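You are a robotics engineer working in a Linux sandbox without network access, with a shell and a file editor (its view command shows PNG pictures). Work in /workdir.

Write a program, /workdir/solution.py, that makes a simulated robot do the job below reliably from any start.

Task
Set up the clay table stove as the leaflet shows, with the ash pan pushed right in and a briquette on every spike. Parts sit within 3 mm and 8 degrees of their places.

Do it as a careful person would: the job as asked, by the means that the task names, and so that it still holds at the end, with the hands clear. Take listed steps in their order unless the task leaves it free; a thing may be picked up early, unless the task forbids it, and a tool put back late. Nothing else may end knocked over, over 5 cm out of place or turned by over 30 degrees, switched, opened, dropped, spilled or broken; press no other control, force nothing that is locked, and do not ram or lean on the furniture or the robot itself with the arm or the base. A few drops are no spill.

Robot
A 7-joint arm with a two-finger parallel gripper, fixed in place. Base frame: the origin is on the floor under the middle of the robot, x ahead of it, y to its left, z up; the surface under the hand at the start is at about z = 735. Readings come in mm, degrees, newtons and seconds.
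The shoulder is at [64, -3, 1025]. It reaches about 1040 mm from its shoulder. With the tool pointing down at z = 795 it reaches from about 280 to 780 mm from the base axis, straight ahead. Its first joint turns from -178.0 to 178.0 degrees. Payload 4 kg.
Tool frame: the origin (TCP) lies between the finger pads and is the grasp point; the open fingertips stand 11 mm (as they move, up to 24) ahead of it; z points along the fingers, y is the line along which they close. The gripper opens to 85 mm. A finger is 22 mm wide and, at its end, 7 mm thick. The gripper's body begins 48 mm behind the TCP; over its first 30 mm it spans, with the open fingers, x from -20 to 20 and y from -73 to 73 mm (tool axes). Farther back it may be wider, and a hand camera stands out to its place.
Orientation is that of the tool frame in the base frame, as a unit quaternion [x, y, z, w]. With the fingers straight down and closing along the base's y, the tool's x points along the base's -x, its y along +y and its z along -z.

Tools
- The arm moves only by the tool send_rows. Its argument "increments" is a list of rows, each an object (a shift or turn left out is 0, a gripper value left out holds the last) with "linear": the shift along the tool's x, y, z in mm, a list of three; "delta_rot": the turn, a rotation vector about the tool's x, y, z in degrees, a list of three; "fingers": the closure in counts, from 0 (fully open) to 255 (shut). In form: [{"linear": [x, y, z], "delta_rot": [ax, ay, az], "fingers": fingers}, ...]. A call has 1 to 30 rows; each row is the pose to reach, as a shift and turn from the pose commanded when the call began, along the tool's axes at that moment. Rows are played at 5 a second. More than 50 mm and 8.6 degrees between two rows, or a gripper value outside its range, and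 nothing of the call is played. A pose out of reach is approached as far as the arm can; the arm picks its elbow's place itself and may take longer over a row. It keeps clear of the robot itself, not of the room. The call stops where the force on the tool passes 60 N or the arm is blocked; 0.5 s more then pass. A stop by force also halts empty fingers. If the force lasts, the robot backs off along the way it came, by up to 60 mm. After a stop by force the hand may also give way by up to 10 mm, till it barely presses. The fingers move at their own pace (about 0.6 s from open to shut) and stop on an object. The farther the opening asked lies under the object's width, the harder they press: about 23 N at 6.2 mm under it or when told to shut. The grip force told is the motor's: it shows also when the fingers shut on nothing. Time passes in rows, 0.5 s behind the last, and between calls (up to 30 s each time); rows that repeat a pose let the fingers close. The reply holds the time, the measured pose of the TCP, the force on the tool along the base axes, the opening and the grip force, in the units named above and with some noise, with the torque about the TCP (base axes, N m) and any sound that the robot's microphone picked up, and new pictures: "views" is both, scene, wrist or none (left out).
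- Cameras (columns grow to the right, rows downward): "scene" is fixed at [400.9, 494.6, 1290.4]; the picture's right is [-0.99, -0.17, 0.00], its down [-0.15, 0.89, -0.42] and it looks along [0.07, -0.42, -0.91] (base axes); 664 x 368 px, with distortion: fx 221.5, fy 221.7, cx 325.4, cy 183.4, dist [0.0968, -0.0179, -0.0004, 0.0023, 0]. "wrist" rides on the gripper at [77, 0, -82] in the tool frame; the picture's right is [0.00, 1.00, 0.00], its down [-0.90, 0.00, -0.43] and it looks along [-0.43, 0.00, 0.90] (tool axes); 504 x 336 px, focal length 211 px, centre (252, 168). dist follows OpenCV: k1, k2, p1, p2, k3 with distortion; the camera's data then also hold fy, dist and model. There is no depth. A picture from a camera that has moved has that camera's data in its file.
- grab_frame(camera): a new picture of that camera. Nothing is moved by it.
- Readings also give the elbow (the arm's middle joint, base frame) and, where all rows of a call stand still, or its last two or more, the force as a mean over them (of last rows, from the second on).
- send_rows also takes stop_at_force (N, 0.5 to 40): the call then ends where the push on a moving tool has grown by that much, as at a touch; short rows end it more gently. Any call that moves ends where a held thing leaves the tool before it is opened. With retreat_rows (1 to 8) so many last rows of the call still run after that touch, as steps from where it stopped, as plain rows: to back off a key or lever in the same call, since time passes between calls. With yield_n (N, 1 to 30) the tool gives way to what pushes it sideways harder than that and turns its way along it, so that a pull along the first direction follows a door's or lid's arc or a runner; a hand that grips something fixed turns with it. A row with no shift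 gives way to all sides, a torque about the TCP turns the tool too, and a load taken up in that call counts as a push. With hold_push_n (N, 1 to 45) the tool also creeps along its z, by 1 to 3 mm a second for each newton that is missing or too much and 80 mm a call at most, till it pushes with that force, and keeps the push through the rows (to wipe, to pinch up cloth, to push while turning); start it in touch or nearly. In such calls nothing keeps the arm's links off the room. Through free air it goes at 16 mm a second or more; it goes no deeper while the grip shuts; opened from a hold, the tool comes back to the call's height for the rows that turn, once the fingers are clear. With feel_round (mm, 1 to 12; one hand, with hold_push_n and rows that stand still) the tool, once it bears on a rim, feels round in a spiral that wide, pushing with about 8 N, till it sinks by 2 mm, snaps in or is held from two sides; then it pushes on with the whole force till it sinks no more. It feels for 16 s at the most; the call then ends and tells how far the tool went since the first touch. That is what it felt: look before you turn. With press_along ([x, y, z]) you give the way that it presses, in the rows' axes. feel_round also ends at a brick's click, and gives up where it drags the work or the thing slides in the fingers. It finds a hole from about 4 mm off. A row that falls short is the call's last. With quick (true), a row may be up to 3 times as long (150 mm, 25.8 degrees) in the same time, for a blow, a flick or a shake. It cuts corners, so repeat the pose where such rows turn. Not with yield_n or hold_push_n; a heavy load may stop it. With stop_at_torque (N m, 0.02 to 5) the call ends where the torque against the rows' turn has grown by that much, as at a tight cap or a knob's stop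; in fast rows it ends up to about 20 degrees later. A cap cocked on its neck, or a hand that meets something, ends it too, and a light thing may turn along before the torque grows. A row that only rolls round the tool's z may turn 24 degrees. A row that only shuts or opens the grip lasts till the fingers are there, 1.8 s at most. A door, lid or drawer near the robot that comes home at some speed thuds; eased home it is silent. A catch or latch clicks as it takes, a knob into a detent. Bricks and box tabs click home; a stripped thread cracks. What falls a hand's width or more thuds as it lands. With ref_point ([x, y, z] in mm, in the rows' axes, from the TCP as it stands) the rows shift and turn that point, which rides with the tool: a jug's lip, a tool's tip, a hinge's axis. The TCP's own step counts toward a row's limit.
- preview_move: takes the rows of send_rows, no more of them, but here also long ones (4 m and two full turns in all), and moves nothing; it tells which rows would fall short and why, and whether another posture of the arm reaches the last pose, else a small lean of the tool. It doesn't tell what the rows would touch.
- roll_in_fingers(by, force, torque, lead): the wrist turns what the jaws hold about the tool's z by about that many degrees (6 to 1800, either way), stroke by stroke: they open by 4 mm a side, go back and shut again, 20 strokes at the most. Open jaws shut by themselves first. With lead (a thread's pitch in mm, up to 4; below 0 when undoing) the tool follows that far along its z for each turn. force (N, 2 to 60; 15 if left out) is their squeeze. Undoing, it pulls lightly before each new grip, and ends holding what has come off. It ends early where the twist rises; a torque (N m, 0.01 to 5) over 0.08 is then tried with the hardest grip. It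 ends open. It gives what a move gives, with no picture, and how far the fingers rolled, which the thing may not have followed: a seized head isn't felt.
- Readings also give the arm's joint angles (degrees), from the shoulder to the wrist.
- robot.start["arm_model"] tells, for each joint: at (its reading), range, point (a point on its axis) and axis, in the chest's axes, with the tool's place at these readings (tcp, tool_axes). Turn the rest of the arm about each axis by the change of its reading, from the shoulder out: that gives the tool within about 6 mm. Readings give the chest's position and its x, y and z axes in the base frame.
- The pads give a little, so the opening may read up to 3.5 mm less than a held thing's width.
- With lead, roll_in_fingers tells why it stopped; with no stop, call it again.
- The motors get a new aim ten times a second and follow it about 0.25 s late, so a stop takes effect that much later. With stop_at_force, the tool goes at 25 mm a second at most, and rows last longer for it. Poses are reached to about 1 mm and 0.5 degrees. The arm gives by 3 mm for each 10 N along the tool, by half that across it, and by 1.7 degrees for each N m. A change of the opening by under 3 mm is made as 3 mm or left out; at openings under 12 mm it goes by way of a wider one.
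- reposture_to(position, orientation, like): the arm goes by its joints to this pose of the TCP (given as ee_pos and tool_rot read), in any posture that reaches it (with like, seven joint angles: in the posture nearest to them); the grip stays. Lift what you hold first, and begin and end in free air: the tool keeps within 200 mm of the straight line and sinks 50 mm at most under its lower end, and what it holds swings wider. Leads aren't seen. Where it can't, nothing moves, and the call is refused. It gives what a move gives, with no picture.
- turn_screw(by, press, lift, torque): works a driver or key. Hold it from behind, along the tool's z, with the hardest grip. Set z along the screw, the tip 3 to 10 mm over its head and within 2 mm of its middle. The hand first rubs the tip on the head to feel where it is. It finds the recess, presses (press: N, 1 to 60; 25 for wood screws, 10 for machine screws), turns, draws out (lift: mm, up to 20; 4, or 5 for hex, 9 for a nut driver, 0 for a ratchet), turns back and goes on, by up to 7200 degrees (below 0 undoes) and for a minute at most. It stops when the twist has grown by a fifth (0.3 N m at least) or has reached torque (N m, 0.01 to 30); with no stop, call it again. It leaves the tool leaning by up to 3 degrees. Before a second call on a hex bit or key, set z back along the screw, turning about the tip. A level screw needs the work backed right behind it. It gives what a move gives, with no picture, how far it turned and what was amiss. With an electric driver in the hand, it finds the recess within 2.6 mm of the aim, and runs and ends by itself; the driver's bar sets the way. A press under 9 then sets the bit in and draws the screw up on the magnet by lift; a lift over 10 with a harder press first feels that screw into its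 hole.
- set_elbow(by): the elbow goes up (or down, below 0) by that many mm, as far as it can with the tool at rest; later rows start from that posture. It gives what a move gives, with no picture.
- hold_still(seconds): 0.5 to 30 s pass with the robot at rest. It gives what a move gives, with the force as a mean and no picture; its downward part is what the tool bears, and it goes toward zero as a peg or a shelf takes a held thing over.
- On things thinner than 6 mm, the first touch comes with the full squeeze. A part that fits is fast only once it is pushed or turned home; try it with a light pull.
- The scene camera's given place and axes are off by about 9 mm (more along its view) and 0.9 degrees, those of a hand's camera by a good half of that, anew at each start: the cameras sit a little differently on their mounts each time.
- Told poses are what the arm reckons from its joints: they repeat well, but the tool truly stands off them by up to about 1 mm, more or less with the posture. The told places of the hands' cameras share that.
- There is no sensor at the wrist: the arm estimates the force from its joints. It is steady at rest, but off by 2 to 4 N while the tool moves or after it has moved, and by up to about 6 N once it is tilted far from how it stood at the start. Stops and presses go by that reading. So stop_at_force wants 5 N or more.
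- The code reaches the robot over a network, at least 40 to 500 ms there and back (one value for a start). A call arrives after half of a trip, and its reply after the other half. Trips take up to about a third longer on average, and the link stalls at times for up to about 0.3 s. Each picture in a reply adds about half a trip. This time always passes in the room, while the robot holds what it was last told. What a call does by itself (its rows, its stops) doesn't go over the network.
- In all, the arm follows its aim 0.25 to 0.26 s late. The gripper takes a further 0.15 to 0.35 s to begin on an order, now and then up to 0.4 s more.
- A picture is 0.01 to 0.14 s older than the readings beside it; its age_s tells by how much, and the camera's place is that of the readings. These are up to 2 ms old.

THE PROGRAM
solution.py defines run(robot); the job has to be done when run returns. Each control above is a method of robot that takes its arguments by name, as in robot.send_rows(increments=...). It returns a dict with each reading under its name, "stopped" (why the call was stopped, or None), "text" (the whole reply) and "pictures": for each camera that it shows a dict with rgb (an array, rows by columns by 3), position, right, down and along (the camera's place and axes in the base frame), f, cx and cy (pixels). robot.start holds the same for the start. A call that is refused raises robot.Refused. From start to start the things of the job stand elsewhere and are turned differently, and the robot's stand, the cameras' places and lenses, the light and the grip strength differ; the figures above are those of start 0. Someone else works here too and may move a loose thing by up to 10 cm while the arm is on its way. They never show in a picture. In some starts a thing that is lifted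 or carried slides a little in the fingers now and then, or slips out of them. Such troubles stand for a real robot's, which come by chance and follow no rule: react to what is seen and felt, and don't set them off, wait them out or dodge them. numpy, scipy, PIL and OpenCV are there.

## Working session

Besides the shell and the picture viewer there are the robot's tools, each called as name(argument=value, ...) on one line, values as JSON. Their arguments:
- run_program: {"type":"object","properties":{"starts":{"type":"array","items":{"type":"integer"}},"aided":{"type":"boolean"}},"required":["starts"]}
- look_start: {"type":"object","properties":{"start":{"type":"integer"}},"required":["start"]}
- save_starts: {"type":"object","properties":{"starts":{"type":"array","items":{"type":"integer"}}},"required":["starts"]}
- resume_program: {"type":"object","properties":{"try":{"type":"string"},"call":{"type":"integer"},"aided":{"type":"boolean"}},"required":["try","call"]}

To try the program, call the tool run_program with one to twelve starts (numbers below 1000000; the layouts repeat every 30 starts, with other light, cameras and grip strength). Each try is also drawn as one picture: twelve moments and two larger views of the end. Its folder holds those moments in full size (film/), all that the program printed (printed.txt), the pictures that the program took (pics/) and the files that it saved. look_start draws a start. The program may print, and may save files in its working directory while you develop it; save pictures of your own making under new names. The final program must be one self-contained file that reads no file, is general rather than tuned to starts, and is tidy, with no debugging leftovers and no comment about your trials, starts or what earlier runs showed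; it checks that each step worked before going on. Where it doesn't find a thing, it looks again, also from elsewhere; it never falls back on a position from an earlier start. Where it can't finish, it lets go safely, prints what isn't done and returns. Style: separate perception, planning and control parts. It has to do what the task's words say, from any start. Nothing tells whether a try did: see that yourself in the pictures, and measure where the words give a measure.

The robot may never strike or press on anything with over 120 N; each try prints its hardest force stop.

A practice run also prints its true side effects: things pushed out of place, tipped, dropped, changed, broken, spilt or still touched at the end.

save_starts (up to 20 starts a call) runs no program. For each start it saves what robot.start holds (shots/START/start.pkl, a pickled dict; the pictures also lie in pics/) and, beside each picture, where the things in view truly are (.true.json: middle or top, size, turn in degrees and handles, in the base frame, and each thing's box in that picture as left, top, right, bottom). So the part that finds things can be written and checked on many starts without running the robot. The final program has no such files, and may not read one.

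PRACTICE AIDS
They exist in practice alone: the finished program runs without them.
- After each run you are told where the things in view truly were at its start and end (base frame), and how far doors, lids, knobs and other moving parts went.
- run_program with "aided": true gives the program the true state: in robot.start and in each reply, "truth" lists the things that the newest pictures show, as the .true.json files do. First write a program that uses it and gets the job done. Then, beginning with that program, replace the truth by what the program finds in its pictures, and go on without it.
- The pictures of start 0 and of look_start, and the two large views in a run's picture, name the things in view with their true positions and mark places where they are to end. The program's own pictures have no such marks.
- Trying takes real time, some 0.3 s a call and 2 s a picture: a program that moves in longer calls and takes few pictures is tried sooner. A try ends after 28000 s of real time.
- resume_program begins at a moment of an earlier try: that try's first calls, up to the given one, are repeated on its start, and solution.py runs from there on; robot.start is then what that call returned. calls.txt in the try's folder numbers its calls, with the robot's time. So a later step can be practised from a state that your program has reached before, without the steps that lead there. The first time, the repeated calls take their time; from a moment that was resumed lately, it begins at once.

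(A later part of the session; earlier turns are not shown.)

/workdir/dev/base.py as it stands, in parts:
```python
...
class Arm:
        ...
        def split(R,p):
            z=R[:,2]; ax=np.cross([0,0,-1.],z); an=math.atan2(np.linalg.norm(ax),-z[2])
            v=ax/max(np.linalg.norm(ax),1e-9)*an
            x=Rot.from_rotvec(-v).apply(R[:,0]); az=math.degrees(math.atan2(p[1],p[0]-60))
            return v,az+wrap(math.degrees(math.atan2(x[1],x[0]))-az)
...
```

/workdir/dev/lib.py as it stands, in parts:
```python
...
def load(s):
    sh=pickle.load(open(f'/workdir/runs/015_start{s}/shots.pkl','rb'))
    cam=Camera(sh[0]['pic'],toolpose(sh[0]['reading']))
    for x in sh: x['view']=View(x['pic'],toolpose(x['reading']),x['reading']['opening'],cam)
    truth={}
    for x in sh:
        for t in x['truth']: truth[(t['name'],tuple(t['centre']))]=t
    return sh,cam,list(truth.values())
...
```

```bash
cd /workdir && cat src/e_control.py
```

```text
# =============================================================================
# Control
# =============================================================================

class Setback(Exception):
    """A step did not go as planned; the scene has to be looked at again."""


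class OutOfReach(Setback):
    """The arm stopped short of a pose without touching anything."""


class Arm:
    """Moves the tool through poses in the base frame and keeps the latest readings."""

    OPENINGS = (0.0, 8.3, 17.9, 32.0, 45.1, 57.9, 72.0, 85.0)
    COUNTS = (255, 230, 200, 160, 120, 80, 40, 0)
    ROWS_PER_CALL = 30

    def __init__(self, robot):
        self.robot, self.reading = robot, robot.start
        self.reach = Reach(robot.start)
        self.aim = self.pose
        self.camera = Camera(robot.start["pictures"]["wrist"], self.pose)

    @property
    def pose(self):
        pose = shift(*self.reading["ee_pos"])
        pose[:3, :3] = Rotation.from_quat(self.reading["tool_rot"]).as_matrix()
        return pose

    @property
    def opening(self):
        return self.reading["opening"]

    @property
    def azimuth(self):
        return bearing(self.reach.wrist(self.aim))

    @property
    def is_twisted(self):
        """Whether the elbow has wandered off to one side or the wrist has flipped over."""
        return np.abs(np.subtract(self.reading["joint angles"], self.reach.joints(self.pose))).max() > 50

    def _play(self, poses, opening=None, **options):
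        """Plays the poses as rows. Returns False where a stop ended them early."""
        for first in range(0, len(poses), self.ROWS_PER_CALL):
            batch = poses[first:first + self.ROWS_PER_CALL]
            steps = [inverse(self.aim) @ pose for pose in batch]
            rows = [{"linear": origin(step).tolist(), "delta_rot": rotation_vector(step).tolist()} for step in steps]
            if opening is not None:
                for row in rows:
                    row["fingers"] = int(round(np.interp(opening, self.OPENINGS, self.COUNTS)))
            self.reading = self.robot.send_rows(increments=rows, **options)
            self.aim = batch[-1]
            if self.reading["stopped"]:
                self.aim = self.pose
                return False
            if "out of reach" in self.reading["text"] or distance(self.aim, self.pose) > 25:
                self.aim = self.pose
                raise OutOfReach("the arm fell short of a pose")
        return True

    def _line(self, start, end, step):
        """Poses from start to end, eased at both ends. The camera never swings through the robot's side."""
        (lean0, side0), (lean1, side1) = lean_and_side(start), lean_and_side(end)
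        arm0, arm1 = (bearing(origin(pose) - self.reach.shoulder) for pose in (start, end))
        side0, side1 = arm0 + wrap(side0 - arm0), arm1 + wrap(side1 - arm1)
        if abs(wrap(side1 - side0)) < 10:
            side1 = side0 + wrap(side1 - side0)

        def pose_at(share):
            orientation = turn(z=side0 + share * (side1 - side0)) @ turn(*(lean0 + share * (lean1 - lean0))) @ hand(0)
            position = origin(start) + share * (origin(end) - origin(start))
            return self.reach.within_reach(located(orientation, position))

        eighths = list(itertools.pairwise(map(pose_at, np.linspace(0, 1, 9))))
        pace = max(max(distance(a, b) / step, angle_between(a, b) / min(8.0, step / 4)) for a, b in eighths)
        count = max(1, math.ceil(1.6 * 8 * pace))
        return [pose_at(share) for share in (1 - np.cos(np.pi * np.arange(1, count + 1) / count)) / 2]

    def move(self, *stations, step=45.0, opening=None):
        """Goes through the stations in free air."""
        poses, last = [], self.aim
        for station in stations:
            if distance(last, station) + angle_between(last, station) > 0.05:
                poses += self._line(last, station, step)
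                last = poses[-1]
        if not self._play(poses + [last], opening):
            raise Setback(f"a move was stopped ({self.reading['stopped']})")
        lag = inverse(self.aim) @ self.pose
        self.aim = self.aim @ shift(*0.6 * origin(lag)) @ turn(*0.6 * rotation_vector(lag))

    def settle_at(self, pose):
        """Goes to a pose close by, and corrects until the readings agree with it."""
        for _ in range(4):
            self.move(pose, step=15)
            if distance(self.pose, pose) < 0.4 and angle_between(self.pose, pose) < 0.3:
                break

    def feel_to(self, pose, last=10.0, force=8.0):
        """Goes straight to the pose, slowly over the `last` mm. Returns False where it met something before."""
        start, length = self.aim, distance(self.aim, pose)
        slow = min(last, length)
        ways = [*np.linspace(0, length - slow, math.ceil((length - slow) / 6) + 1)[1:],
                *np.linspace(length - slow, length, math.ceil(slow / 2) + 1)[1:], length]
        swing = rotation_vector(inverse(start) @ pose)
        poses = [located(start @ turn(*share * swing), origin(start) + share * (origin(pose) - origin(start)))
                 for share in np.array(ways) / max(length, 1e-6)]
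        return self._play(poses, stop_at_force=force)

    def feel_round(self, radius=4.0, force=10.0):
        """Feels downwards for a hole or a peg, in a spiral."""
        self._play([self.aim] * 3, hold_push_n=force, feel_round=radius, press_along=(-UP @ self.aim[:3, :3]).tolist())
        self.aim = self.pose

    def set_opening(self, opening):
        self._play([self.aim] * 3, opening)

    def look(self):
        self._play([self.aim], views="wrist")
        return View(self.reading["pictures"]["wrist"], self.pose, self.opening, self.camera)

    def straighten(self, height):
        """Brings the arm, by its joints, into a plain posture with the elbow up and the hand at that height."""
        for radius in (560, 500, 420):
            position = self.reach.shoulder + radius * heading(self.azimuth)
            pose = at_height(located(hand(self.azimuth, 12), position), height)
            orientation = Rotation.from_matrix(pose[:3, :3]).as_quat().tolist()
            try:
                self.reading = self.robot.reposture_to(position=origin(pose).tolist(), orientation=orientation,
                                                       like=self.reach.joints(pose))
            except self.robot.Refused:
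                continue
            self.aim = self.pose
            return

    def camera_at(self, position, orientation):
        """The tool pose with that orientation which puts the camera at the position."""
        return located(orientation, position - apply(orientation, origin(self.camera.mount)))

    def vantage(self, target, side, away, lean=25):
        """A tool pose from which the camera, turned to that side, has the target in the middle of its picture."""
        outwards = bearing(target - self.reach.shoulder)
        poses = []
        for extra in (0, 10, -10, 20, -20, 30, -30):
            orientation = turn(*extra * heading(outwards - 90)) @ hand(side, lean)
            poses.append(self.camera_at(target - away * (orientation @ self.camera.mount)[:3, 2], orientation))
        return min(poses, key=lambda pose: round(min(self.reach.strain(pose), 99) / 3))


class Job:
    """Puts the parts in their places one after the other, and starts a step afresh where it goes wrong."""

    TABLE_HEIGHT, SURVEY_HEIGHT, FREE_HEIGHT = 735.0, 1110.0, 1075.0
    # Stations of the camera: x, y, and the side of the hand that it is on.
    SURVEY = ((530, -130, -90), (530, 90, -90), (530, 20, 90), (530, 220, 90), (530, 400, 90), (530, 560, 90))
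    SECOND_SURVEY = ((480, -330, -90), (680, -200, -20), (700, 30, 0), (680, 300, 20), (600, 520, 40), (380, 600, 110))
    ATTEMPTS = 12
    HEADROOM = 22.0

    def __init__(self, robot):
        self.arm = Arm(robot)
        self.scene = self.planner = None
        self.held, self.grip, self.grasp = None, None, None
        self.hints, self.attempts = [], collections.Counter()

    # ----- Getting about -----

    def lowest(self, tool):
        """The height of the lowest point of the hand, and of what it holds, with the tool at that pose."""
        points = hand_shape(round(self.arm.opening)).corners
        if self.held:
            points = np.vstack([points, apply(self.grasp, self.held.shape.corners)])
        return apply(tool, points)[:, 2].min()

    def overhead(self, tool):
        """The pose, raised until it is above everything on the bench."""
        top = self.scene.top if self.scene else self.TABLE_HEIGHT + 200
        headroom = self.HEADROOM + (self.grip.sag if self.held else 0.0)
        return raised(tool, max(0.0, top + headroom - self.lowest(tool)))

    def untwist(self):
        arm = self.arm
        if arm.is_twisted:
            with contextlib.suppress(OutOfReach):
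                arm.move(self.overhead(arm.aim), at_height(arm.aim, max(arm.aim[2, 3], self.FREE_HEIGHT)))
            arm.straighten(self.FREE_HEIGHT)

    def travel(self, tool, opening=None):
        if not self.held:
            self.untwist()
        self.arm.move(self.overhead(self.arm.aim), self.overhead(tool), tool, opening=opening)

    def look_from(self, tool):
        with contextlib.suppress(OutOfReach):
            self.travel(tool, opening=85)
        return self.arm.look()

    # ----- Finding things -----

    def sweep(self, stations):
        """Views of the bench from above, beginning at the nearer end."""
        poses = [self.arm.camera_at((x, y, self.SURVEY_HEIGHT), hand(side, 25)) for x, y, side in stations]
        if distance(self.arm.aim, poses[-1]) < distance(self.arm.aim, poses[0]):
            poses.reverse()
        return [self.look_from(pose) for pose in poses]

    def look_around(self, target, stations):
        """Views of a point; each station is the camera's side relative to the arm, its distance, and a lean."""
        outwards, views = bearing(target - self.arm.reach.shoulder), []
        if stations[0][0] * self.arm.reading["joint angles"][6] < 0:
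            stations = stations[::-1]
        for side, away, lean in stations:
            tool = self.arm.reach.within_reach(self.overhead(self.arm.vantage(target, outwards + side, away, lean)))
            while clearance(Thing(hand_shape(85), tool), self.scene.bounds) < 10:
                tool = raised(tool, 20)
            views.append(self.look_from(tool))
        return views

    def look_into_stove(self):
        mouth = apply(self.scene.stove.pose, (0, 0, STOVE_HEIGHT))
        return self.look_around(mouth, ((80, 200, 15), (0, 200, 30), (-80, 200, 15)))

    def look_at_slot(self):
        front = apply(self.scene.stove.pose, (-150, 0, SLOT_FLOOR))
        return self.look_around(front, ((30, 230, 45), (-30, 230, 45)))

    def look_round_stove(self):
        foot = origin(self.scene.stove.pose)
        return self.look_around(foot, ((90, 330, -10), (45, 330, 55), (-45, 330, 55), (-90, 330, -10)))

    def study_stove(self, stove):
        """Close views of the stove from several sides, with which its pose and the camera's are refined."""
        mouth = apply(stove.pose, (0, 0, STOVE_HEIGHT))
        return self.look_around(mouth, ((95, 200, 10), (0, 270, 30), (0, 170, 15), (-95, 200, 10)))

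    def find_bench(self):
        """Finds the stove, calibrates the camera on it, and finds the loose parts."""
        views, level = [], self.TABLE_HEIGHT + BOARD_THICKNESS
        for stations in (self.SURVEY, self.SECOND_SURVEY):
            views += self.sweep(stations)
            stove = max(find_stove(views, level), key=evidence)
            self.scene = Scene(stove)
            views += self.study_stove(stove)
            stove = max(facings(calibrate(self.arm.camera, stove, views), views), key=evidence)
            stove = calibrate(self.arm.camera, stove, views, level)
            if stove.support > BELIEVED:
                self.scene = Scene(stove)
                self.planner = Planner(self.scene, self.arm.reach)
                self.scene.find_loose(views)
                self.study_small_things(lambda thing: tilt(thing.pose) > 3)
                return
        raise Setback("the stove was not found")

    def find_stove_again(self, views):
        """Follows the stove to where it has been moved, if it can be seen there."""
        scene = self.scene
        stove = min(find_stove(views, scene.level), key=lambda way: angle_between(way.pose, scene.stove.pose))
        if stove.support > FAINT:
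            motion = stove.pose @ inverse(scene.stove.pose)
            parts = [Thing(thing.shape, motion @ thing.pose) for thing in scene.placed.values()]
            stove = fit(stove, views + self.study_stove(stove), parts, ON_A_SURFACE)
            if stove.support > CONFIRMED:
                scene.move_stove(stove)

    def find_again(self):
        """Looks for the loose parts anew, from more and more places while one is not accounted for."""
        scene, views = self.scene, self.sweep(self.SURVEY)
        if scene.lacks_stove(views, scene.things(scene.stove)):
            self.find_stove_again(views)
        known = [thing for thing in scene.loose if thing not in scene.refuted]
        hints = known + self.hints + [Thing(seat.shape, seat.pose) for seat in self.open_seats()]
        scene.find_loose(views, hints)
        for more in (self.look_into_stove, self.look_round_stove, lambda: self.sweep(self.SECOND_SURVEY)):
            if not scene.is_complete:
                views += more()
                scene.find_loose(views, hints)
        if not scene.is_complete:
            scene.find_loose(views, hints, least_credit=FAINT)
        self.study_small_things(lambda thing: tilt(thing.pose) > 3 or all(
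            distance(thing.pose, other.pose) > 3 for other in known))

    def study_small_things(self, is_doubtful):
        """Looks at doubtful briquettes and pan rests from both of their ends and from one side."""
        for thing in [thing for thing in self.scene.loose if thing.shape.is_small and is_doubtful(thing)]:
            outwards = bearing(thing.centre - self.arm.reach.shoulder)
            side = wrap(bearing(thing.pose[:3, 2]) - outwards, 180) if 20 < tilt(thing.pose) < 160 else 0.0
            stations = ((side, 200, -10), (side, 200, 55), (side - math.copysign(80, side), 180, 15))
            self.scene.settle(thing, self.look_around(thing.centre, stations))

    # ----- Taking and leaving -----

    def take(self, thing, grip):
        """Grips the thing after a last look from just above."""
        arm, tool = self.arm, thing.pose @ grip.tool
        above = max(thing.corners[:, 2].max() + 20, self.scene.level + 75) - self.lowest(tool)
        self.travel(grip.backed_off(tool, above), opening=grip.opening)
        if not self.scene.follow(thing, arm.look()):
            raise Setback(f"things are not where they were around the {thing.shape.name}")
        if self.planner.cost_to_take(thing, replace(grip, least_gap=grip.least_gap - 1)) == math.inf:
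            raise Setback(f"there is no room to take the {thing.shape.name} that way")
        self.close_on(thing, grip, above)
        self.held, self.grip, self.grasp = thing, grip, inverse(arm.pose) @ thing.pose
        self.grasp[1, 3] = inverse(grip.tool)[1, 3]  # The fingers have centred it between them.
        self.scene.loose.remove(thing)
        self.planner.squeeze = arm.reading["finger_force"]

    def close_on(self, thing, grip, above):
        """Comes down to the thing from that far above it and shuts the fingers on it."""
        arm, tool = self.arm, thing.pose @ grip.tool
        arm.settle_at(grip.backed_off(tool, above))
        if not grip.along_fingers or arm.feel_to(grip.backed_off(tool, 35), last=0):
            arm.feel_to(tool, last=8)
        if distance(arm.pose, tool) > 4:
            self.back_off(grip)
            raise Setback(f"the hand met something on its way to the {thing.shape.name}")
        arm.set_opening(0)
        if not max(1.5, grip.width - 6) < arm.opening < grip.width + 6:
            arm.set_opening(grip.opening)
            self.back_off(grip)
            raise Setback(f"the fingers did not close on the {thing.shape.name}")

    def back_off(self, grip):
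        self.arm.move(grip.backed_off(self.arm.aim, 35), grip.backed_off(self.arm.aim, 65), step=20)

    def has_hold(self):
        return self.arm.opening > max(1.5, self.grip.width - 8)

    def check_hold(self):
        if not self.has_hold():
            raise Setback(f"the {self.held.shape.name} slipped out of the fingers")

    def measure_grasp(self):
        """Sees how the part sits in the fingers now. Returns the view."""
        view = self.arm.look()
        self.check_hold()
        if not self.grip.blind:
            found = find_in_hand(self.held.shape, self.grasp, view, self.scene.things())
            if found.support > FAINT:
                self.grasp = inverse(self.arm.pose) @ found.pose
            elif found.support < ABSENT and found.shown > 40 and not self.held.shape.is_small:
                self.grip = replace(self.grip, blind=True)
                raise Setback(f"the {self.held.shape.name} has shifted too far in the fingers")
        return view

    def take_bearings(self):
        """Measures the grasp. Returns the stove's apparent shift in the same picture."""
        views = [self.measure_grasp()]
        others = [Thing(self.held.shape, self.arm.pose @ self.grasp), *self.scene.things(self.scene.stove)]
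        if self.scene.lacks_stove(views, others):
            raise Setback("the stove is not where it was")
        return self.scene.drift(views, others)

    def tool_for(self, pose):
        """The tool pose that gives the held part that pose."""
        return pose @ inverse(self.grasp)

    def lift(self):
        pan = self.held.shape is GRILL_PAN
        self.arm.move(*self.planner.way_up(self.held, self.grip) if pan else [raised(self.arm.aim, 30)], step=15)

    def carry(self, goal, lead):
        """Brings the held part above the goal. The grill pan, which may hang, is brought down far side first."""
        arm, grip, planner = self.arm, self.grip, self.planner
        if self.held.shape is not GRILL_PAN:
            return self.travel(self.overhead(self.tool_for(shift(*lead) @ goal)))
        hang = planner.hang_on_the_spot(goal, grip)
        self.travel(raised(self.overhead(hanging(goal, grip, hang) @ grip.tool), 4 * (planner.hang - hang)))
        self.measure_grasp()
        hang = tilt(arm.pose @ self.grasp)
        stations = [arm.reach.within_reach(self.tool_for(shift(*lead) @ hanging(goal, grip, angle)))
                    for angle in np.linspace(hang, 0, 1 + math.ceil(hang / 12))]
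        arm.move(at_height(stations[0], arm.aim[2, 3]), step=20)
        for station in stations:
            if not arm.feel_to(station, last=0, force=12):
                break

    def line_up(self, goal, lead):
        """Brings the held part to its lead in front of the goal. Returns the goal as the camera has it there."""
        arm = self.arm
        drift = self.take_bearings()
        for _ in range(3):
            tool = self.tool_for(drift @ shift(*lead) @ goal)
            arm.move(at_height(tool, max(tool[2, 3], arm.aim[2, 3])), step=20)
            if distance(arm.aim, tool) > 3 and not arm.feel_to(tool, last=0):
                arm.move(raised(arm.aim, 25), step=15)
            drift = self.take_bearings()
            if distance(self.tool_for(drift @ shift(*lead) @ goal), arm.pose) < 3:
                break
        else:
            raise Setback(f"the {self.held.shape.name} could not be lined up")
        if self.planner.cost_to_leave(self.held, replace(self.grip, tool=inverse(self.grasp)), goal, lead) == math.inf:
            raise Setback(f"the {self.held.shape.name} sits too badly in the fingers")
        arm.settle_at(self.tool_for(drift @ shift(*lead) @ goal))
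        return drift @ goal

    def lower(self, end, last):
        """Feels the held part down to where the tool is at `end`. A wide part is centred once more on the way."""
        arm = self.arm
        if not self.held.shape.is_small:
            if not arm.feel_to(raised(end, 4), last=last - 4):
                return
            arm.settle_at(raised(end, 4))
        arm.feel_to(raised(end, -0.8), last=last)

    def put(self, goal, lead, on_peg=False):
        """Brings the part just gripped to the goal, feels it home and lets go of it."""
        arm = self.arm
        if distance(self.held.pose, goal) < 15 and angle_between(self.held.pose, goal) < 10:
            arm.move(raised(arm.aim, lead[2]), step=12)
        else:
            self.lift()
            self.carry(goal, lead)
        for again in (False, True):
            end = self.tool_for(self.line_up(goal, lead))
            start = arm.aim
            if math.hypot(*lead[:2]) < 1 or arm.feel_to(raised(end, lead[2]), last=0, force=10):
                self.lower(end, last=min(lead[2], 26))
            if again and on_peg and self.has_hold() and 5 < distance(arm.pose, end) < lead[2]:
                arm.feel_round()
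            self.check_hold()
            if distance(arm.pose, end) < 5:
                return self.let_go()
            arm.move(start, step=15)
        raise Setback(f"the {self.held.shape.name} would not go into its place")

    def let_go(self):
        """Opens the fingers and backs off. Returns the thing where it was left."""
        thing = Thing(self.held.shape, self.arm.pose @ self.grasp)
        self.hints, self.held = [thing], None
        self.arm.set_opening(self.grip.release)
        self.back_off(self.grip)
        return thing

    def make_way(self, things):
        """Puts one of the loose things, or one that hems it in, on a free spot, better placed for what is to come."""
        plan = self.planner.way_out(things)
        if not plan:
            raise Setback(f"there is no way to take the {things[0].shape.name}")
        self.take(plan.thing, plan.grip)
        self.put(plan.goal, 20 * UP)
        self.find_again()

    def free_hand(self):
        """Leaves the hand empty and above the bench. A part that it still holds goes back where it came from."""
        arm = self.arm
        if self.held and self.has_hold():
            self.untwist()
            self.carry(self.held.pose, 20 * UP)
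            tool = self.tool_for(self.held.pose)
            if self.held.shape is GRILL_PAN:
                arm.feel_to(tool, last=23, force=20)  # It may have swung sideways, and has to be laid flat.
            elif arm.feel_to(raised(tool, 20), last=0):
                arm.feel_to(raised(tool, -3), last=23)
            self.let_go()
        self.held = None
        with contextlib.suppress(OutOfReach):
            arm.move(self.overhead(arm.aim), step=20)

    # ----- The steps of the leaflet -----

    def open_seats(self):
        return [seat for seat in seats(self.scene) if seat.name not in self.scene.placed]

    def push_home(self, thing, seat):
        """Takes the ash pan, which lies in its slot, by the handle once more and pushes it straight to its stop."""
        arm, inwards = self.arm, seat.pose[:3, 0]
        thing = Thing(ASH_PAN, shift(*(origin(thing.pose) - origin(seat.pose)) * [1, 1, 0]) @ seat.pose)
        grip = self.planner.pushing_grip(thing, seat.pose)
        home = seat.pose @ grip.tool
        self.travel(raised(thing.pose @ grip.tool, STOVE_HEIGHT), opening=grip.opening)
        self.close_on(thing, grip, STOVE_HEIGHT)
        if arm.feel_to(shift(*-12 * inwards) @ home, last=0, force=12):
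            arm.settle_at(shift(*-12 * inwards) @ home)
            arm.feel_to(shift(*6 * inwards) @ home, last=18)
        arm.set_opening(grip.release)
        self.back_off(grip)

    def inspect(self, seat, left):
        """The part as it is seen now; `left` is how the hand left it."""
        scene, expected = self.scene, Thing(seat.shape, seat.pose)
        if seat.shape.is_small:
            self.travel(self.overhead(self.arm.aim), opening=85)
            found = scene.seated(expected, [self.arm.look()])
            if found.support > BELIEVED and seat.is_filled(found):
                return found
        views = self.look_at_slot() if seat.shape is ASH_PAN else []
        views += self.look_around(expected.centre, ((50, 250, 20), (0, 260, 40), (-50, 250, 20)))
        found = likelier(scene.seated(expected, views), scene.seated(left, views))
        if found.support < FAINT:
            raise Setback(f"the {seat.shape.name} is not seen in its place")
        return found

    def passes_review(self):
        """Checks the parts in place once more, before the grill pan hides them. Reopens the places that need it."""
        scene, views = self.scene, self.look_at_slot() + self.look_into_stove()
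        if scene.lacks_stove(views, scene.things(scene.stove)):
            raise Setback("the stove is not where it was")
        for seat in seats(scene):
            before = scene.placed.get(seat.name)
            if before and (found := scene.seated(before, views)).shown > 40:
                if found.support < ABSENT:
                    scene.unseat(seat.name)
                    raise Setback(f"the {seat.name} has left its place")
                if found.support > BELIEVED and seat.is_left(found, before):
                    before.pose = found.pose
                    scene.unseat(seat.name)
        return len(self.open_seats()) == 1

    def attempt(self, seat):
        """One move towards filling the seat. The part counts as placed only once it is seen there."""
        scene, planner = self.scene, self.planner
        blockers = planner.in_the_way(seat)
        parts = [thing for thing in blockers or scene.loose if thing.shape is seat.shape]
        if len(blockers) > min(1, len(parts)):
            return self.make_way([thing for thing in blockers if thing not in parts] or blockers)
        if not parts:
            raise Setback(f"no {seat.shape.name} was found")
        thing = min(parts, key=seat.errors)
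        if seat.is_entered(thing):
            scene.loose.remove(thing)
            self.travel(self.overhead(self.arm.vantage(thing.centre, self.arm.azimuth, 200)))
        else:
            if seat.shape is GRILL_PAN and not blockers and not self.passes_review():
                return
            plan = planner.fill(seat, parts)
            if not plan:
                return self.make_way(parts)
            self.take(plan.thing, plan.grip)
            thing = self.put(plan.goal, seat.lead, on_peg=seat.shape.is_small)
        if seat.shape is ASH_PAN:
            self.push_home(thing, seat)
        thing = self.inspect(seat, thing)
        if seat.is_filled(thing, at_a_pinch=self.attempts[seat.name] > 3):
            scene.placed[seat.name] = thing
        else:
            scene.loose.append(thing)

    def set_up(self):
        self.arm.straighten(max(self.arm.pose[2, 3], self.FREE_HEIGHT))
        self.find_bench()
        upset = not self.scene.is_complete
        while self.open_seats():
            name = self.open_seats()[0].name
            self.attempts[name] += 1
            if self.attempts[name] > self.ATTEMPTS:
                raise Setback(f"the {name} could not be put in its place")
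            try:
                if upset:
                    self.free_hand()
                    self.find_again()
                    upset = False
                self.attempt(self.open_seats()[0])
            except (Setback, self.arm.robot.Refused) as setback:
                print(f"{name}: {setback}")
                upset = True


def run(robot):
    job = Job(robot)
    try:
        job.set_up()
        print("The stove is set up.")
    except (Setback, robot.Refused) as trouble:
        undone = ", ".join(seat.name for seat in job.open_seats()) if job.scene else "any of the parts"
        print(f"Stopped: {trouble}. Not put in place: {undone}.")
    try:
        job.free_hand()
    except (Setback, robot.Refused) as trouble:
        print(f"The hand could not be freed: {trouble}.")
```

```bash
cd /workdir && cat > dev/sheet.py <<'EOF'
import sys,glob,json,re,numpy as np,cv2
# the last view into the stove before the grill pan is taken
STOVES={}
runs=sorted(glob.glob(f'/workdir/runs/{sys.argv[1]}_start*'))
pos=eval(sys.argv[2])
ims=[]
for r,(x,y) in zip(runs,pos):
    mouth=np.array([x,y,845.]);c=[]
    for f in sorted(glob.glob(r+'/pics/*_wrist.json'),key=lambda f:int(f.split('/')[-1].split('_')[0])):
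        j=json.load(open(f));d=mouth-np.array(j['position']);a=np.array(j['along'])
        along=d@a;off=np.linalg.norm(d-along*a)
        if off<22 and 170<along<245:c.append(f)
    f=c[-2];im=cv2.imread(f[:-5]+'.png')
    im=(255*(im/255)**.6).astype(np.uint8)[18:318,102:402]
    im=cv2.resize(im,None,fx=1.6,fy=1.6,interpolation=cv2.INTER_CUBIC)
    cv2.putText(im,r.split('start')[1]+' '+f.split('/')[-1][:3],(5,20),0,.7,(0,255,255),2);ims.append(im)
while len(ims)%4:ims.append(ims[0]*0)
cv2.imwrite('/workdir/pics/v.png',np.vstack([np.hstack(ims[i:i+4]) for i in range(0,len(ims),4)]))
EOF
dev/py dev/sheet.py 055 "[(672,294),(722,294),(722,244),(722,194),(672,194),(672,144),(672,244),(622,194),(672,294),(622,144),(622,194),(672,244)]" || python3 dev/sheet.py 055 "[(672,294),(722,294),(722,244),(722,194),(672,194),(672,144),(672,244),(622,194),(672,294),(622,144),(622,194),(672,244)]"; ls -la pics/v.png
```

```text
-rw-r--r-- 1 agent agent 3871160 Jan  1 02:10 pics/v.png
python3.13: can't open file '/workdir/dev/dev/sheet.py': [Errno 2] No such file or directory
```

View /workdir/pics/v.png

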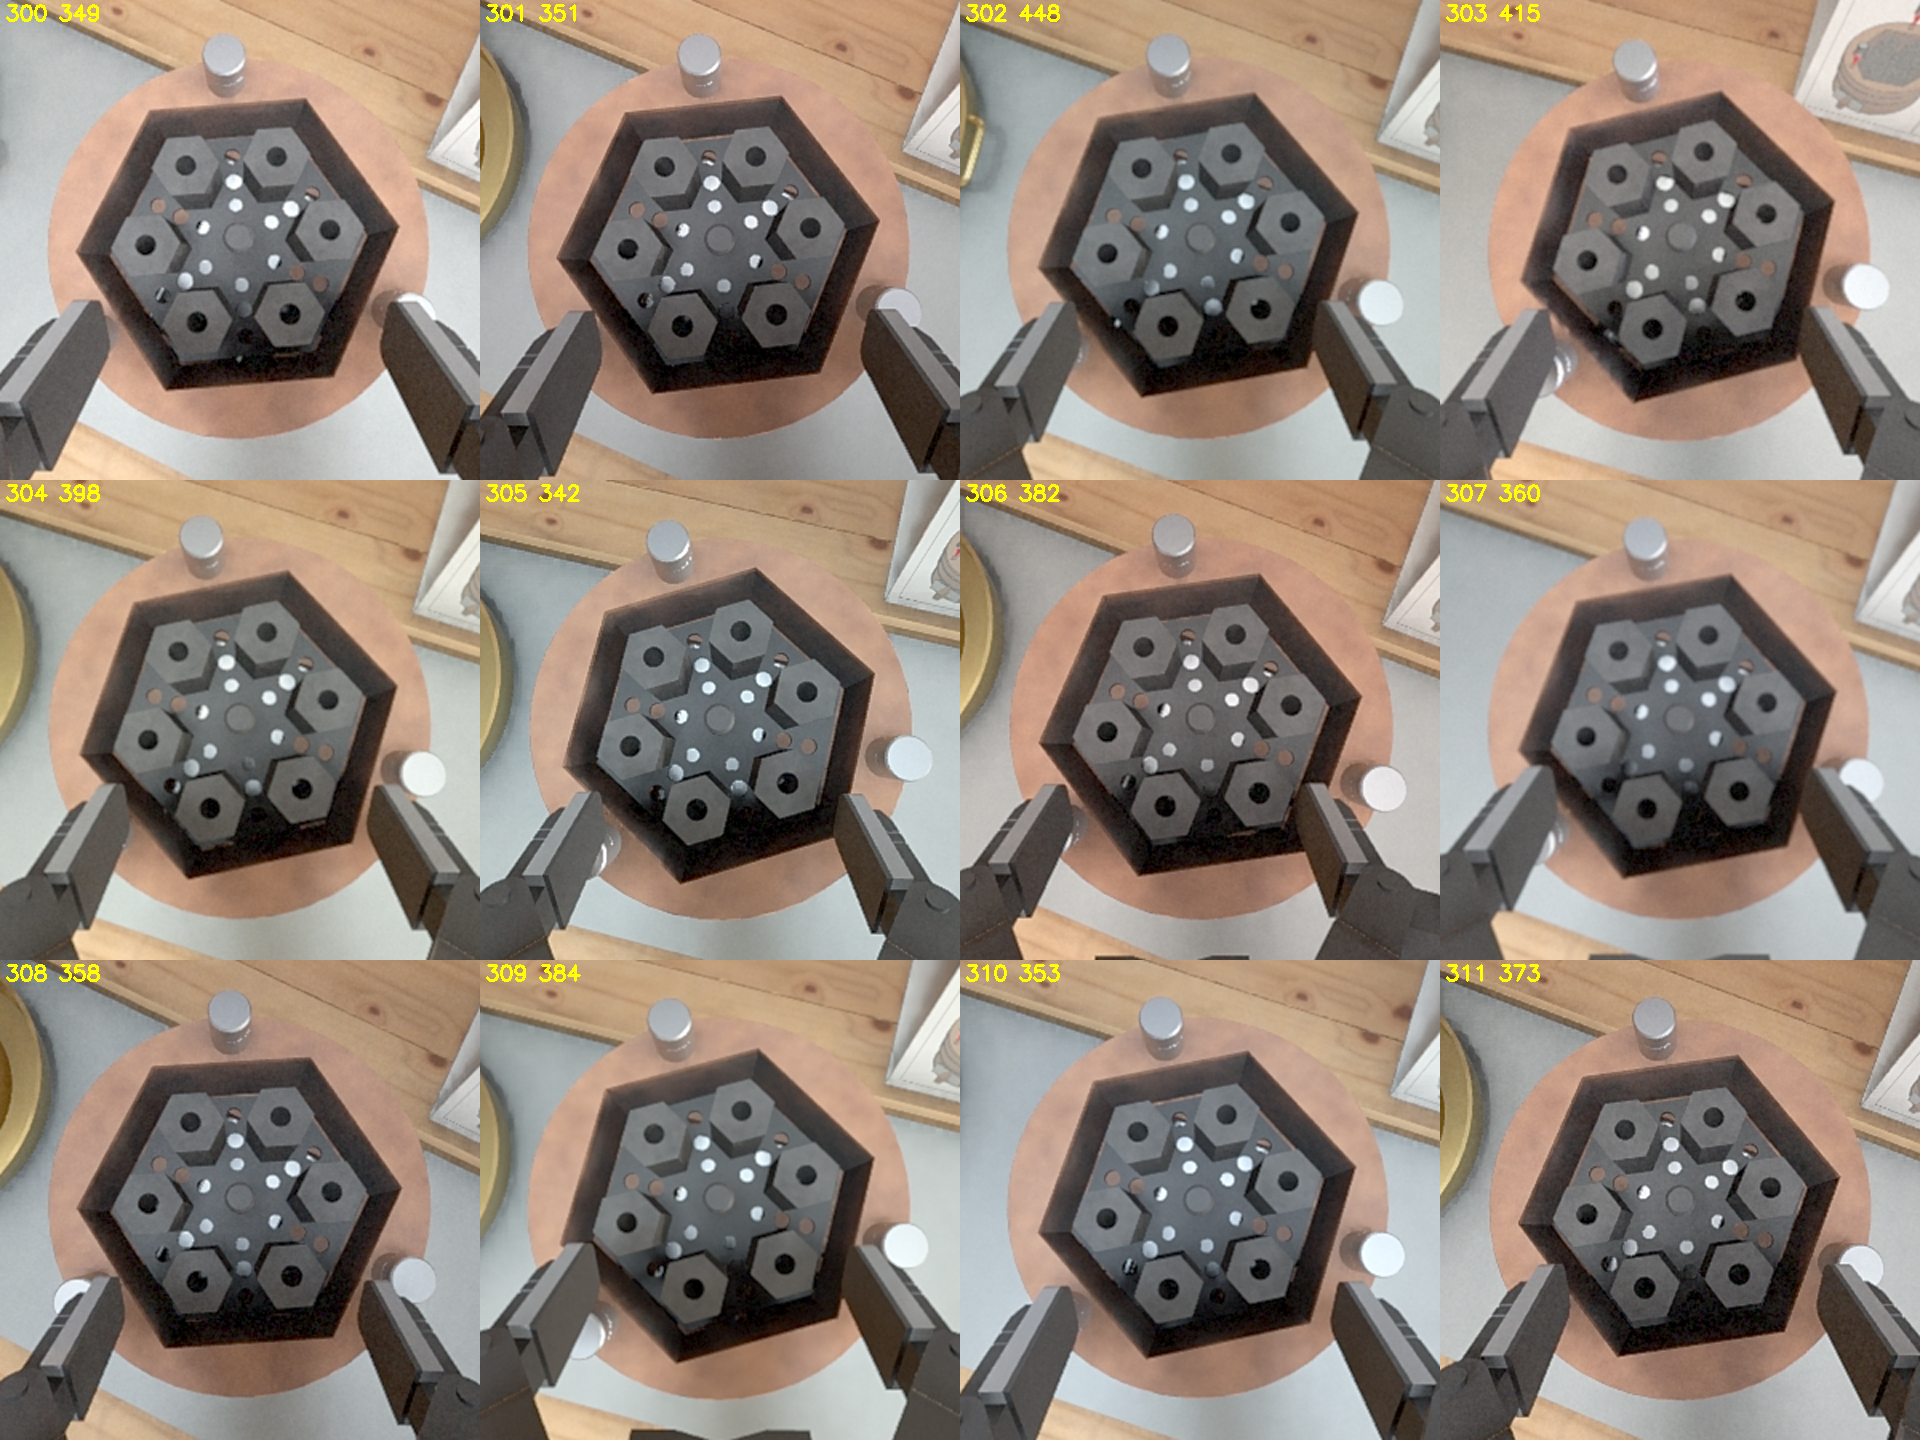

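run_program(starts=[312,313,314,315,316,317,318,319,320,321,322,323])

```text
start 312: the program ran to its end; ended at 790 s after 379 calls; force stops 0; side effects: none; picture: runs/056_start312/film.png
truly, at the start (base frame, mm): ash pan middle [540.0, 11.0, 760.0], turned 0.0 degrees; spiked grate middle [702.0, -41.0, 776.0], turned -60.0 degrees; short charcoal briquette middle [495.0, -196.0, 771.0], turned -54.0 degrees; short charcoal briquette middle [595.0, -196.0, 771.0], turned -79.0 degrees; short charcoal briquette middle [665.0, -196.0, 771.0], turned -68.0 degrees; short charcoal briquette middle [770.0, -208.0, 771.0], turned -174.0 degrees; short charcoal briquette middle [520.0, -126.0, 771.0], turned -46.0 degrees; short charcoal briquette middle [588.0, -131.0, 771.0], turned -35.0 degrees; pan rest middle [508.0, 384.0, 758.0], turned -90.0 degrees; pan rest middle [534.0, 340.0, 758.0], turned 130.0 degrees; pan rest middle [508.0, 272.0, 758.0], turned -90.0 degrees; domed grill pan middle [638.0, 499.0, 775.0], turned 0.0 degrees; clay table stove middle [672.0, 194.0, 801.0], turned -90.0 degrees; stove kit board middle [640.0, 194.0, 748.0], turned -90.0 degrees
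truly, at the end (base frame, mm): ash pan middle [634.0, 195.0, 772.0], turned -90.0 degrees; short charcoal briquette middle [645.0, 241.0, 822.0], turned -90.0 degrees; pan rest middle [587.0, 244.0, 858.0], turned 100.0 degrees; domed grill pan middle [673.0, 194.0, 901.0], turned -90.0 degrees; clay table stove middle [672.0, 194.0, 801.0], turned -90.0 degrees; stove kit board middle [640.0, 194.0, 748.0], turned -90.0 degrees
briquette 4: a move was stopped (stopped in row 4: the held thing left the tool; the commanded pose is now the measured one)
The stove is set up.

start 313: the program ran to its end; ended at 641 s after 329 calls; force stops 0; side effects: none; picture: runs/056_start313/film.png
truly, at the start (base frame, mm): ash pan middle [490.0, 11.0, 760.0], turned 0.0 degrees; spiked grate middle [652.0, -41.0, 776.0], turned -60.0 degrees; short charcoal briquette middle [458.0, -162.0, 771.0], turned 5.0 degrees; short charcoal briquette middle [545.0, -196.0, 771.0], turned -79.0 degrees; short charcoal briquette middle [615.0, -196.0, 771.0], turned -68.0 degrees; short charcoal briquette middle [682.0, -211.0, 771.0], turned 32.0 degrees; short charcoal briquette middle [407.0, -93.0, 761.0], turned 90.0 degrees; short charcoal briquette middle [538.0, -131.0, 771.0], turned -35.0 degrees; pan rest middle [537.0, 340.0, 758.0], turned 29.0 degrees; pan rest middle [405.0, 431.0, 748.0], turned -12.0 degrees; pan rest middle [458.0, 272.0, 758.0], turned -90.0 degrees; domed grill pan middle [588.0, 499.0, 775.0], turned 0.0 degrees; clay table stove middle [622.0, 194.0, 801.0], turned -90.0 degrees; stove kit board middle [590.0, 194.0, 748.0], turned -90.0 degrees
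truly, at the end (base frame, mm): ash pan middle [584.0, 194.0, 772.0], turned -90.0 degrees; short charcoal briquette middle [596.0, 148.0, 822.0], turned 30.0 degrees; pan rest middle [622.0, 95.0, 858.0], turned 59.0 degrees; domed grill pan middle [622.0, 194.0, 901.0], turned -90.0 degrees; clay table stove middle [622.0, 194.0, 801.0], turned -90.0 degrees; stove kit board middle [590.0, 194.0, 748.0], turned -90.0 degrees
The stove is set up.

start 314: the program ran to its end; ended at 915 s after 414 calls; force stops 0; side effects: none; picture: runs/056_start314/film.png
truly, at the start (base frame, mm): ash pan middle [490.0, 11.0, 760.0], turned 0.0 degrees; spiked grate middle [652.0, -41.0, 776.0], turned -60.0 degrees; short charcoal briquette middle [475.0, -196.0, 771.0], turned -90.0 degrees; short charcoal briquette middle [545.0, -196.0, 771.0], turned -79.0 degrees; short charcoal briquette middle [615.0, -196.0, 771.0], turned -68.0 degrees; short charcoal briquette middle [685.0, -196.0, 771.0], turned -57.0 degrees; short charcoal briquette middle [470.0, -126.0, 771.0], turned -46.0 degrees; short charcoal briquette middle [538.0, -131.0, 771.0], turned -35.0 degrees; pan rest middle [371.0, 431.0, 748.0], turned -120.0 degrees; pan rest middle [478.0, 359.0, 758.0], turned 127.0 degrees; pan rest middle [458.0, 272.0, 758.0], turned -90.0 degrees; domed grill pan middle [584.0, 545.0, 775.0], turned -94.0 degrees; clay table stove middle [622.0, 194.0, 801.0], turned -90.0 degrees
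truly, at the end (base frame, mm): ash pan middle [583.0, 194.0, 772.0], turned -90.0 degrees; pan rest middle [622.0, 95.0, 858.0], turned -120.0 degrees; domed grill pan middle [622.0, 195.0, 901.0], turned -90.0 degrees; clay table stove middle [622.0, 194.0, 801.0], turned -90.0 degrees; stove kit board middle [590.0, 194.0, 748.0], turned -90.0 degrees
briquette 1: a move was stopped (stopped in row 5: the held thing left the tool; the commanded pose is now the measured one)
The stove is set up.

start 315: the program ran to its end; ended at 664 s after 333 calls; force stops 0; side effects: none; picture: runs/056_start315/film.png
truly, at the start (base frame, mm): ash pan middle [490.0, 161.0, 760.0], turned 0.0 degrees; spiked grate middle [652.0, 109.0, 776.0], turned -60.0 degrees; short charcoal briquette middle [442.0, -38.0, 771.0], turned 92.0 degrees; short charcoal briquette middle [545.0, -46.0, 771.0], turned -79.0 degrees; short charcoal briquette middle [615.0, -46.0, 771.0], turned -68.0 degrees; short charcoal briquette middle [685.0, -46.0, 771.0], turned -57.0 degrees; short charcoal briquette middle [384.0, 86.0, 761.0], turned -48.0 degrees; short charcoal briquette middle [538.0, 19.0, 771.0], turned -35.0 degrees; pan rest middle [385.0, 581.0, 748.0], turned 3.0 degrees; pan rest middle [493.0, 486.0, 758.0], turned -16.0 degrees; pan rest middle [458.0, 422.0, 758.0], turned -90.0 degrees; domed grill pan middle [588.0, 649.0, 775.0], turned 0.0 degrees; clay table stove middle [622.0, 344.0, 801.0], turned -90.0 degrees; stove kit board middle [590.0, 344.0, 748.0], turned -90.0 degrees
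truly, at the end (base frame, mm): ash pan middle [584.0, 344.0, 772.0], turned -90.0 degrees; pan rest middle [537.0, 394.0, 858.0], turned -46.0 degrees; domed grill pan middle [622.0, 344.0, 901.0], turned -90.0 degrees; clay table stove middle [622.0, 344.0, 801.0], turned -90.0 degrees; stove kit board middle [590.0, 344.0, 748.0], turned -90.0 degrees
The stove is set up.

start 316: the program ran to its end; ended at 809 s after 409 calls; force stops 0; side effects: none; picture: runs/056_start316/film.png
truly, at the start (base frame, mm): ash pan middle [490.0, 161.0, 760.0], turned 0.0 degrees; spiked grate middle [652.0, 109.0, 776.0], turned -60.0 degrees; short charcoal briquette middle [455.0, -42.0, 771.0], turned -32.0 degrees; short charcoal briquette middle [545.0, -46.0, 771.0], turned -79.0 degrees; short charcoal briquette middle [615.0, -46.0, 771.0], turned -68.0 degrees; short charcoal briquette middle [685.0, -46.0, 771.0], turned -57.0 degrees; short charcoal briquette middle [470.0, 24.0, 771.0], turned -46.0 degrees; short charcoal briquette middle [538.0, 19.0, 771.0], turned -35.0 degrees; pan rest middle [381.0, 579.0, 748.0], turned 128.0 degrees; pan rest middle [434.0, 482.0, 758.0], turned -144.0 degrees; pan rest middle [372.0, 196.0, 748.0], turned 76.0 degrees; domed grill pan middle [588.0, 649.0, 775.0], turned 0.0 degrees; clay table stove middle [622.0, 344.0, 801.0], turned -90.0 degrees; stove kit board middle [590.0, 344.0, 748.0], turned -90.0 degrees
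truly, at the end (base frame, mm): ash pan middle [583.0, 344.0, 772.0], turned -90.0 degrees; pan rest middle [536.0, 394.0, 858.0], turned -175.0 degrees; domed grill pan middle [622.0, 344.0, 901.0], turned -90.0 degrees; clay table stove middle [622.0, 344.0, 801.0], turned -90.0 degrees; stove kit board middle [590.0, 344.0, 748.0], turned -90.0 degrees; stove leaflet middle [870.0, 14.0, 868.0], turned -90.0 degrees
briquette 3: a move was stopped (stopped in row 5: the held thing left the tool; the commanded pose is now the measured one)
The stove is set up.

start 317: the program ran to its end; ended at 687 s after 353 calls; force stops 0; side effects: none; picture: runs/056_start317/film.png
truly, at the start (base frame, mm): ash pan middle [490.0, -39.0, 760.0], turned 0.0 degrees; spiked grate middle [652.0, -91.0, 776.0], turned -60.0 degrees; short charcoal briquette middle [453.0, -235.0, 771.0], turned -81.0 degrees; short charcoal briquette middle [545.0, -246.0, 771.0], turned -79.0 degrees; short charcoal briquette middle [615.0, -246.0, 771.0], turned -68.0 degrees; short charcoal briquette middle [717.0, -260.0, 771.0], turned -131.0 degrees; short charcoal briquette middle [406.0, -122.0, 761.0], turned -172.0 degrees; short charcoal briquette middle [538.0, -181.0, 771.0], turned -35.0 degrees; pan rest middle [432.0, 285.0, 758.0], turned -57.0 degrees; pan rest middle [516.0, 292.0, 758.0], turned -16.0 degrees; pan rest middle [458.0, 222.0, 758.0], turned -90.0 degrees; domed grill pan middle [588.0, 449.0, 775.0], turned 0.0 degrees
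truly, at the end (base frame, mm): ash pan middle [584.0, 144.0, 772.0], turned -90.0 degrees; pan rest middle [537.0, 193.0, 858.0], turned -57.0 degrees; domed grill pan middle [622.0, 144.0, 901.0], turned -90.0 degrees; clay table stove middle [622.0, 144.0, 801.0], turned -90.0 degrees; stove kit board middle [590.0, 144.0, 748.0], turned -90.0 degrees
The stove is set up.

start 318: the program ran to its end; ended at 777 s after 389 calls; force stops 0; side effects: none; picture: runs/056_start318/film.png
truly, at the start (base frame, mm): ash pan middle [490.0, 11.0, 760.0], turned 0.0 degrees; spiked grate middle [652.0, -41.0, 776.0], turned -60.0 degrees; short charcoal briquette middle [471.0, -156.0, 771.0], turned 104.0 degrees; short charcoal briquette middle [545.0, -196.0, 771.0], turned -79.0 degrees; short charcoal briquette middle [615.0, -196.0, 771.0], turned -68.0 degrees; short charcoal briquette middle [685.0, -196.0, 771.0], turned -57.0 degrees; short charcoal briquette middle [393.0, -43.0, 761.0], turned 18.0 degrees; short charcoal briquette middle [538.0, -131.0, 771.0], turned -35.0 degrees; pan rest middle [515.0, 334.0, 758.0], turned 174.0 degrees; pan rest middle [434.0, 345.0, 758.0], turned 89.0 degrees; pan rest middle [458.0, 272.0, 758.0], turned -90.0 degrees; domed grill pan middle [618.0, 504.0, 775.0], turned -175.0 degrees; clay table stove middle [622.0, 194.0, 801.0], turned -90.0 degrees; stove kit board middle [590.0, 194.0, 748.0], turned -90.0 degrees
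truly, at the end (base frame, mm): ash pan middle [583.0, 194.0, 772.0], turned -90.0 degrees; pan rest middle [537.0, 243.0, 858.0], turned 89.0 degrees; domed grill pan middle [622.0, 194.0, 901.0], turned 90.0 degrees; clay table stove middle [622.0, 194.0, 801.0], turned -90.0 degrees; stove kit board middle [590.0, 194.0, 748.0], turned -90.0 degrees
grate: a move was stopped (stopped in row 5: the held thing left the tool; the commanded pose is now the measured one)
briquette 4: things are not where they were around the briquette
The stove is set up.

start 319: the program ran to its end; ended at 971 s after 425 calls; force stops 0; side effects: none; picture: runs/056_start319/film.png
truly, at the start (base frame, mm): ash pan middle [590.0, 11.0, 760.0], turned 0.0 degrees; spiked grate middle [752.0, -41.0, 776.0], turned -60.0 degrees; short charcoal briquette middle [587.0, -200.0, 771.0], turned -172.0 degrees; short charcoal briquette middle [645.0, -196.0, 771.0], turned -79.0 degrees; short charcoal briquette middle [715.0, -196.0, 771.0], turned -68.0 degrees; short charcoal briquette middle [802.0, -229.0, 771.0], turned 97.0 degrees; short charcoal briquette middle [570.0, -126.0, 771.0], turned -46.0 degrees; short charcoal briquette middle [638.0, -131.0, 771.0], turned -35.0 degrees; pan rest middle [558.0, 384.0, 758.0], turned -90.0 degrees; pan rest middle [484.0, 435.0, 748.0], turned -97.0 degrees; pan rest middle [558.0, 272.0, 758.0], turned -90.0 degrees; domed grill pan middle [688.0, 499.0, 775.0], turned 0.0 degrees
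truly, at the end (base frame, mm): ash pan middle [683.0, 194.0, 772.0], turned -90.0 degrees; pan rest middle [636.0, 243.0, 858.0], turned -90.0 degrees; domed grill pan middle [722.0, 193.0, 901.0], turned -90.0 degrees; clay table stove middle [722.0, 194.0, 801.0], turned -90.0 degrees; stove kit board middle [690.0, 194.0, 748.0], turned -90.0 degrees
briquette 6: things are not where they were around the briquette
grill pan: a move was stopped (stopped in row 9: the held thing left the tool; the commanded pose is now the measured one)
The stove is set up.

start 320: the program ran to its end; ended at 694 s after 349 calls; force stops 0; side effects: none; picture: runs/056_start320/film.png
truly, at the start (base frame, mm): ash pan middle [540.0, 161.0, 760.0], turned 0.0 degrees; spiked grate middle [702.0, 109.0, 776.0], turned -60.0 degrees; short charcoal briquette middle [504.0, -56.0, 771.0], turned -152.0 degrees; short charcoal briquette middle [595.0, -46.0, 771.0], turned -79.0 degrees; short charcoal briquette middle [665.0, -46.0, 771.0], turned -68.0 degrees; short charcoal briquette middle [768.0, -65.0, 771.0], turned 43.0 degrees; short charcoal briquette middle [520.0, 24.0, 771.0], turned -46.0 degrees; short charcoal briquette middle [588.0, 19.0, 771.0], turned -35.0 degrees; pan rest middle [448.0, 588.0, 748.0], turned -124.0 degrees; pan rest middle [508.0, 478.0, 758.0], turned -90.0 degrees; pan rest middle [508.0, 422.0, 758.0], turned -90.0 degrees; domed grill pan middle [638.0, 649.0, 775.0], turned 0.0 degrees
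truly, at the end (base frame, mm): ash pan middle [633.0, 345.0, 772.0], turned -90.0 degrees; short charcoal briquette middle [646.0, 297.0, 822.0], turned 30.0 degrees; pan rest middle [673.0, 245.0, 858.0], turned -124.0 degrees; domed grill pan middle [671.0, 345.0, 901.0], turned -90.0 degrees; clay table stove middle [672.0, 344.0, 801.0], turned -90.0 degrees; stove kit board middle [640.0, 344.0, 748.0], turned -90.0 degrees
The stove is set up.

start 321: the program ran to its end; ended at 668 s after 348 calls; force stops 0; side effects: none; picture: runs/056_start321/film.png
truly, at the start (base frame, mm): ash pan middle [540.0, 61.0, 760.0], turned 0.0 degrees; spiked grate middle [702.0, 9.0, 776.0], turned -60.0 degrees; short charcoal briquette middle [511.0, -155.0, 771.0], turned 176.0 degrees; short charcoal briquette middle [595.0, -146.0, 771.0], turned -79.0 degrees; short charcoal briquette middle [665.0, -146.0, 771.0], turned -68.0 degrees; short charcoal briquette middle [735.0, -146.0, 771.0], turned -57.0 degrees; short charcoal briquette middle [520.0, -76.0, 771.0], turned -46.0 degrees; short charcoal briquette middle [588.0, -81.0, 771.0], turned -35.0 degrees; pan rest middle [466.0, 506.0, 748.0], turned -85.0 degrees; pan rest middle [412.0, 463.0, 748.0], turned -176.0 degrees; pan rest middle [508.0, 322.0, 758.0], turned -90.0 degrees; domed grill pan middle [638.0, 549.0, 775.0], turned 0.0 degrees
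truly, at the end (base frame, mm): ash pan middle [634.0, 245.0, 772.0], turned -90.0 degrees; pan rest middle [587.0, 294.0, 858.0], turned 154.0 degrees; domed grill pan middle [673.0, 244.0, 901.0], turned -90.0 degrees; clay table stove middle [672.0, 244.0, 801.0], turned -90.0 degrees; stove kit board middle [640.0, 244.0, 748.0], turned -90.0 degrees
The stove is set up.

start 322: the program ran to its end; ended at 708 s after 341 calls; force stops 0; side effects: none; picture: runs/056_start322/film.png
truly, at the start (base frame, mm): ash pan middle [540.0, 111.0, 760.0], turned 0.0 degrees; spiked grate middle [702.0, 59.0, 776.0], turned -60.0 degrees; short charcoal briquette middle [525.0, -96.0, 771.0], turned -90.0 degrees; short charcoal briquette middle [595.0, -96.0, 771.0], turned -79.0 degrees; short charcoal briquette middle [665.0, -96.0, 771.0], turned -68.0 degrees; short charcoal briquette middle [769.0, -129.0, 771.0], turned -1.0 degrees; short charcoal briquette middle [520.0, -26.0, 771.0], turned -46.0 degrees; short charcoal briquette middle [588.0, -31.0, 771.0], turned -35.0 degrees; pan rest middle [562.0, 450.0, 758.0], turned 40.0 degrees; pan rest middle [508.0, 428.0, 758.0], turned -90.0 degrees; pan rest middle [508.0, 372.0, 758.0], turned -90.0 degrees; domed grill pan middle [646.0, 658.0, 775.0], turned -172.0 degrees
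truly, at the end (base frame, mm): ash pan middle [633.0, 295.0, 772.0], turned -90.0 degrees; pan rest middle [587.0, 344.0, 858.0], turned -90.0 degrees; domed grill pan middle [672.0, 293.0, 901.0], turned 90.0 degrees; clay table stove middle [672.0, 294.0, 801.0], turned -90.0 degrees; stove kit board middle [640.0, 294.0, 748.0], turned -90.0 degrees
The stove is set up.

start 323: the program ran to its end; ended at 703 s after 346 calls; force stops 0; side effects: none; picture: runs/056_start323/film.png
truly, at the start (base frame, mm): ash pan middle [490.0, 11.0, 760.0], turned 0.0 degrees; spiked grate middle [652.0, -41.0, 776.0], turned -60.0 degrees; short charcoal briquette middle [475.0, -196.0, 771.0], turned -90.0 degrees; short charcoal briquette middle [545.0, -196.0, 771.0], turned -79.0 degrees; short charcoal briquette middle [615.0, -196.0, 771.0], turned -68.0 degrees; short charcoal briquette middle [687.0, -207.0, 771.0], turned 30.0 degrees; short charcoal briquette middle [401.0, -41.0, 761.0], turned 114.0 degrees; short charcoal briquette middle [538.0, -131.0, 771.0], turned -35.0 degrees; pan rest middle [458.0, 384.0, 758.0], turned -90.0 degrees; pan rest middle [458.0, 328.0, 758.0], turned -90.0 degrees; pan rest middle [458.0, 272.0, 758.0], turned -90.0 degrees; domed grill pan middle [588.0, 499.0, 775.0], turned 0.0 degrees; clay table stove middle [622.0, 194.0, 801.0], turned -90.0 degrees; stove kit board middle [590.0, 194.0, 748.0], turned -90.0 degrees
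truly, at the end (base frame, mm): ash pan middle [584.0, 194.0, 772.0], turned -90.0 degrees; pan rest middle [622.0, 95.0, 858.0], turned -120.0 degrees; domed grill pan middle [622.0, 194.0, 901.0], turned -90.0 degrees; clay table stove middle [622.0, 194.0, 801.0], turned -90.0 degrees; stove kit board middle [590.0, 194.0, 748.0], turned -90.0 degrees
The stove is set up.
```

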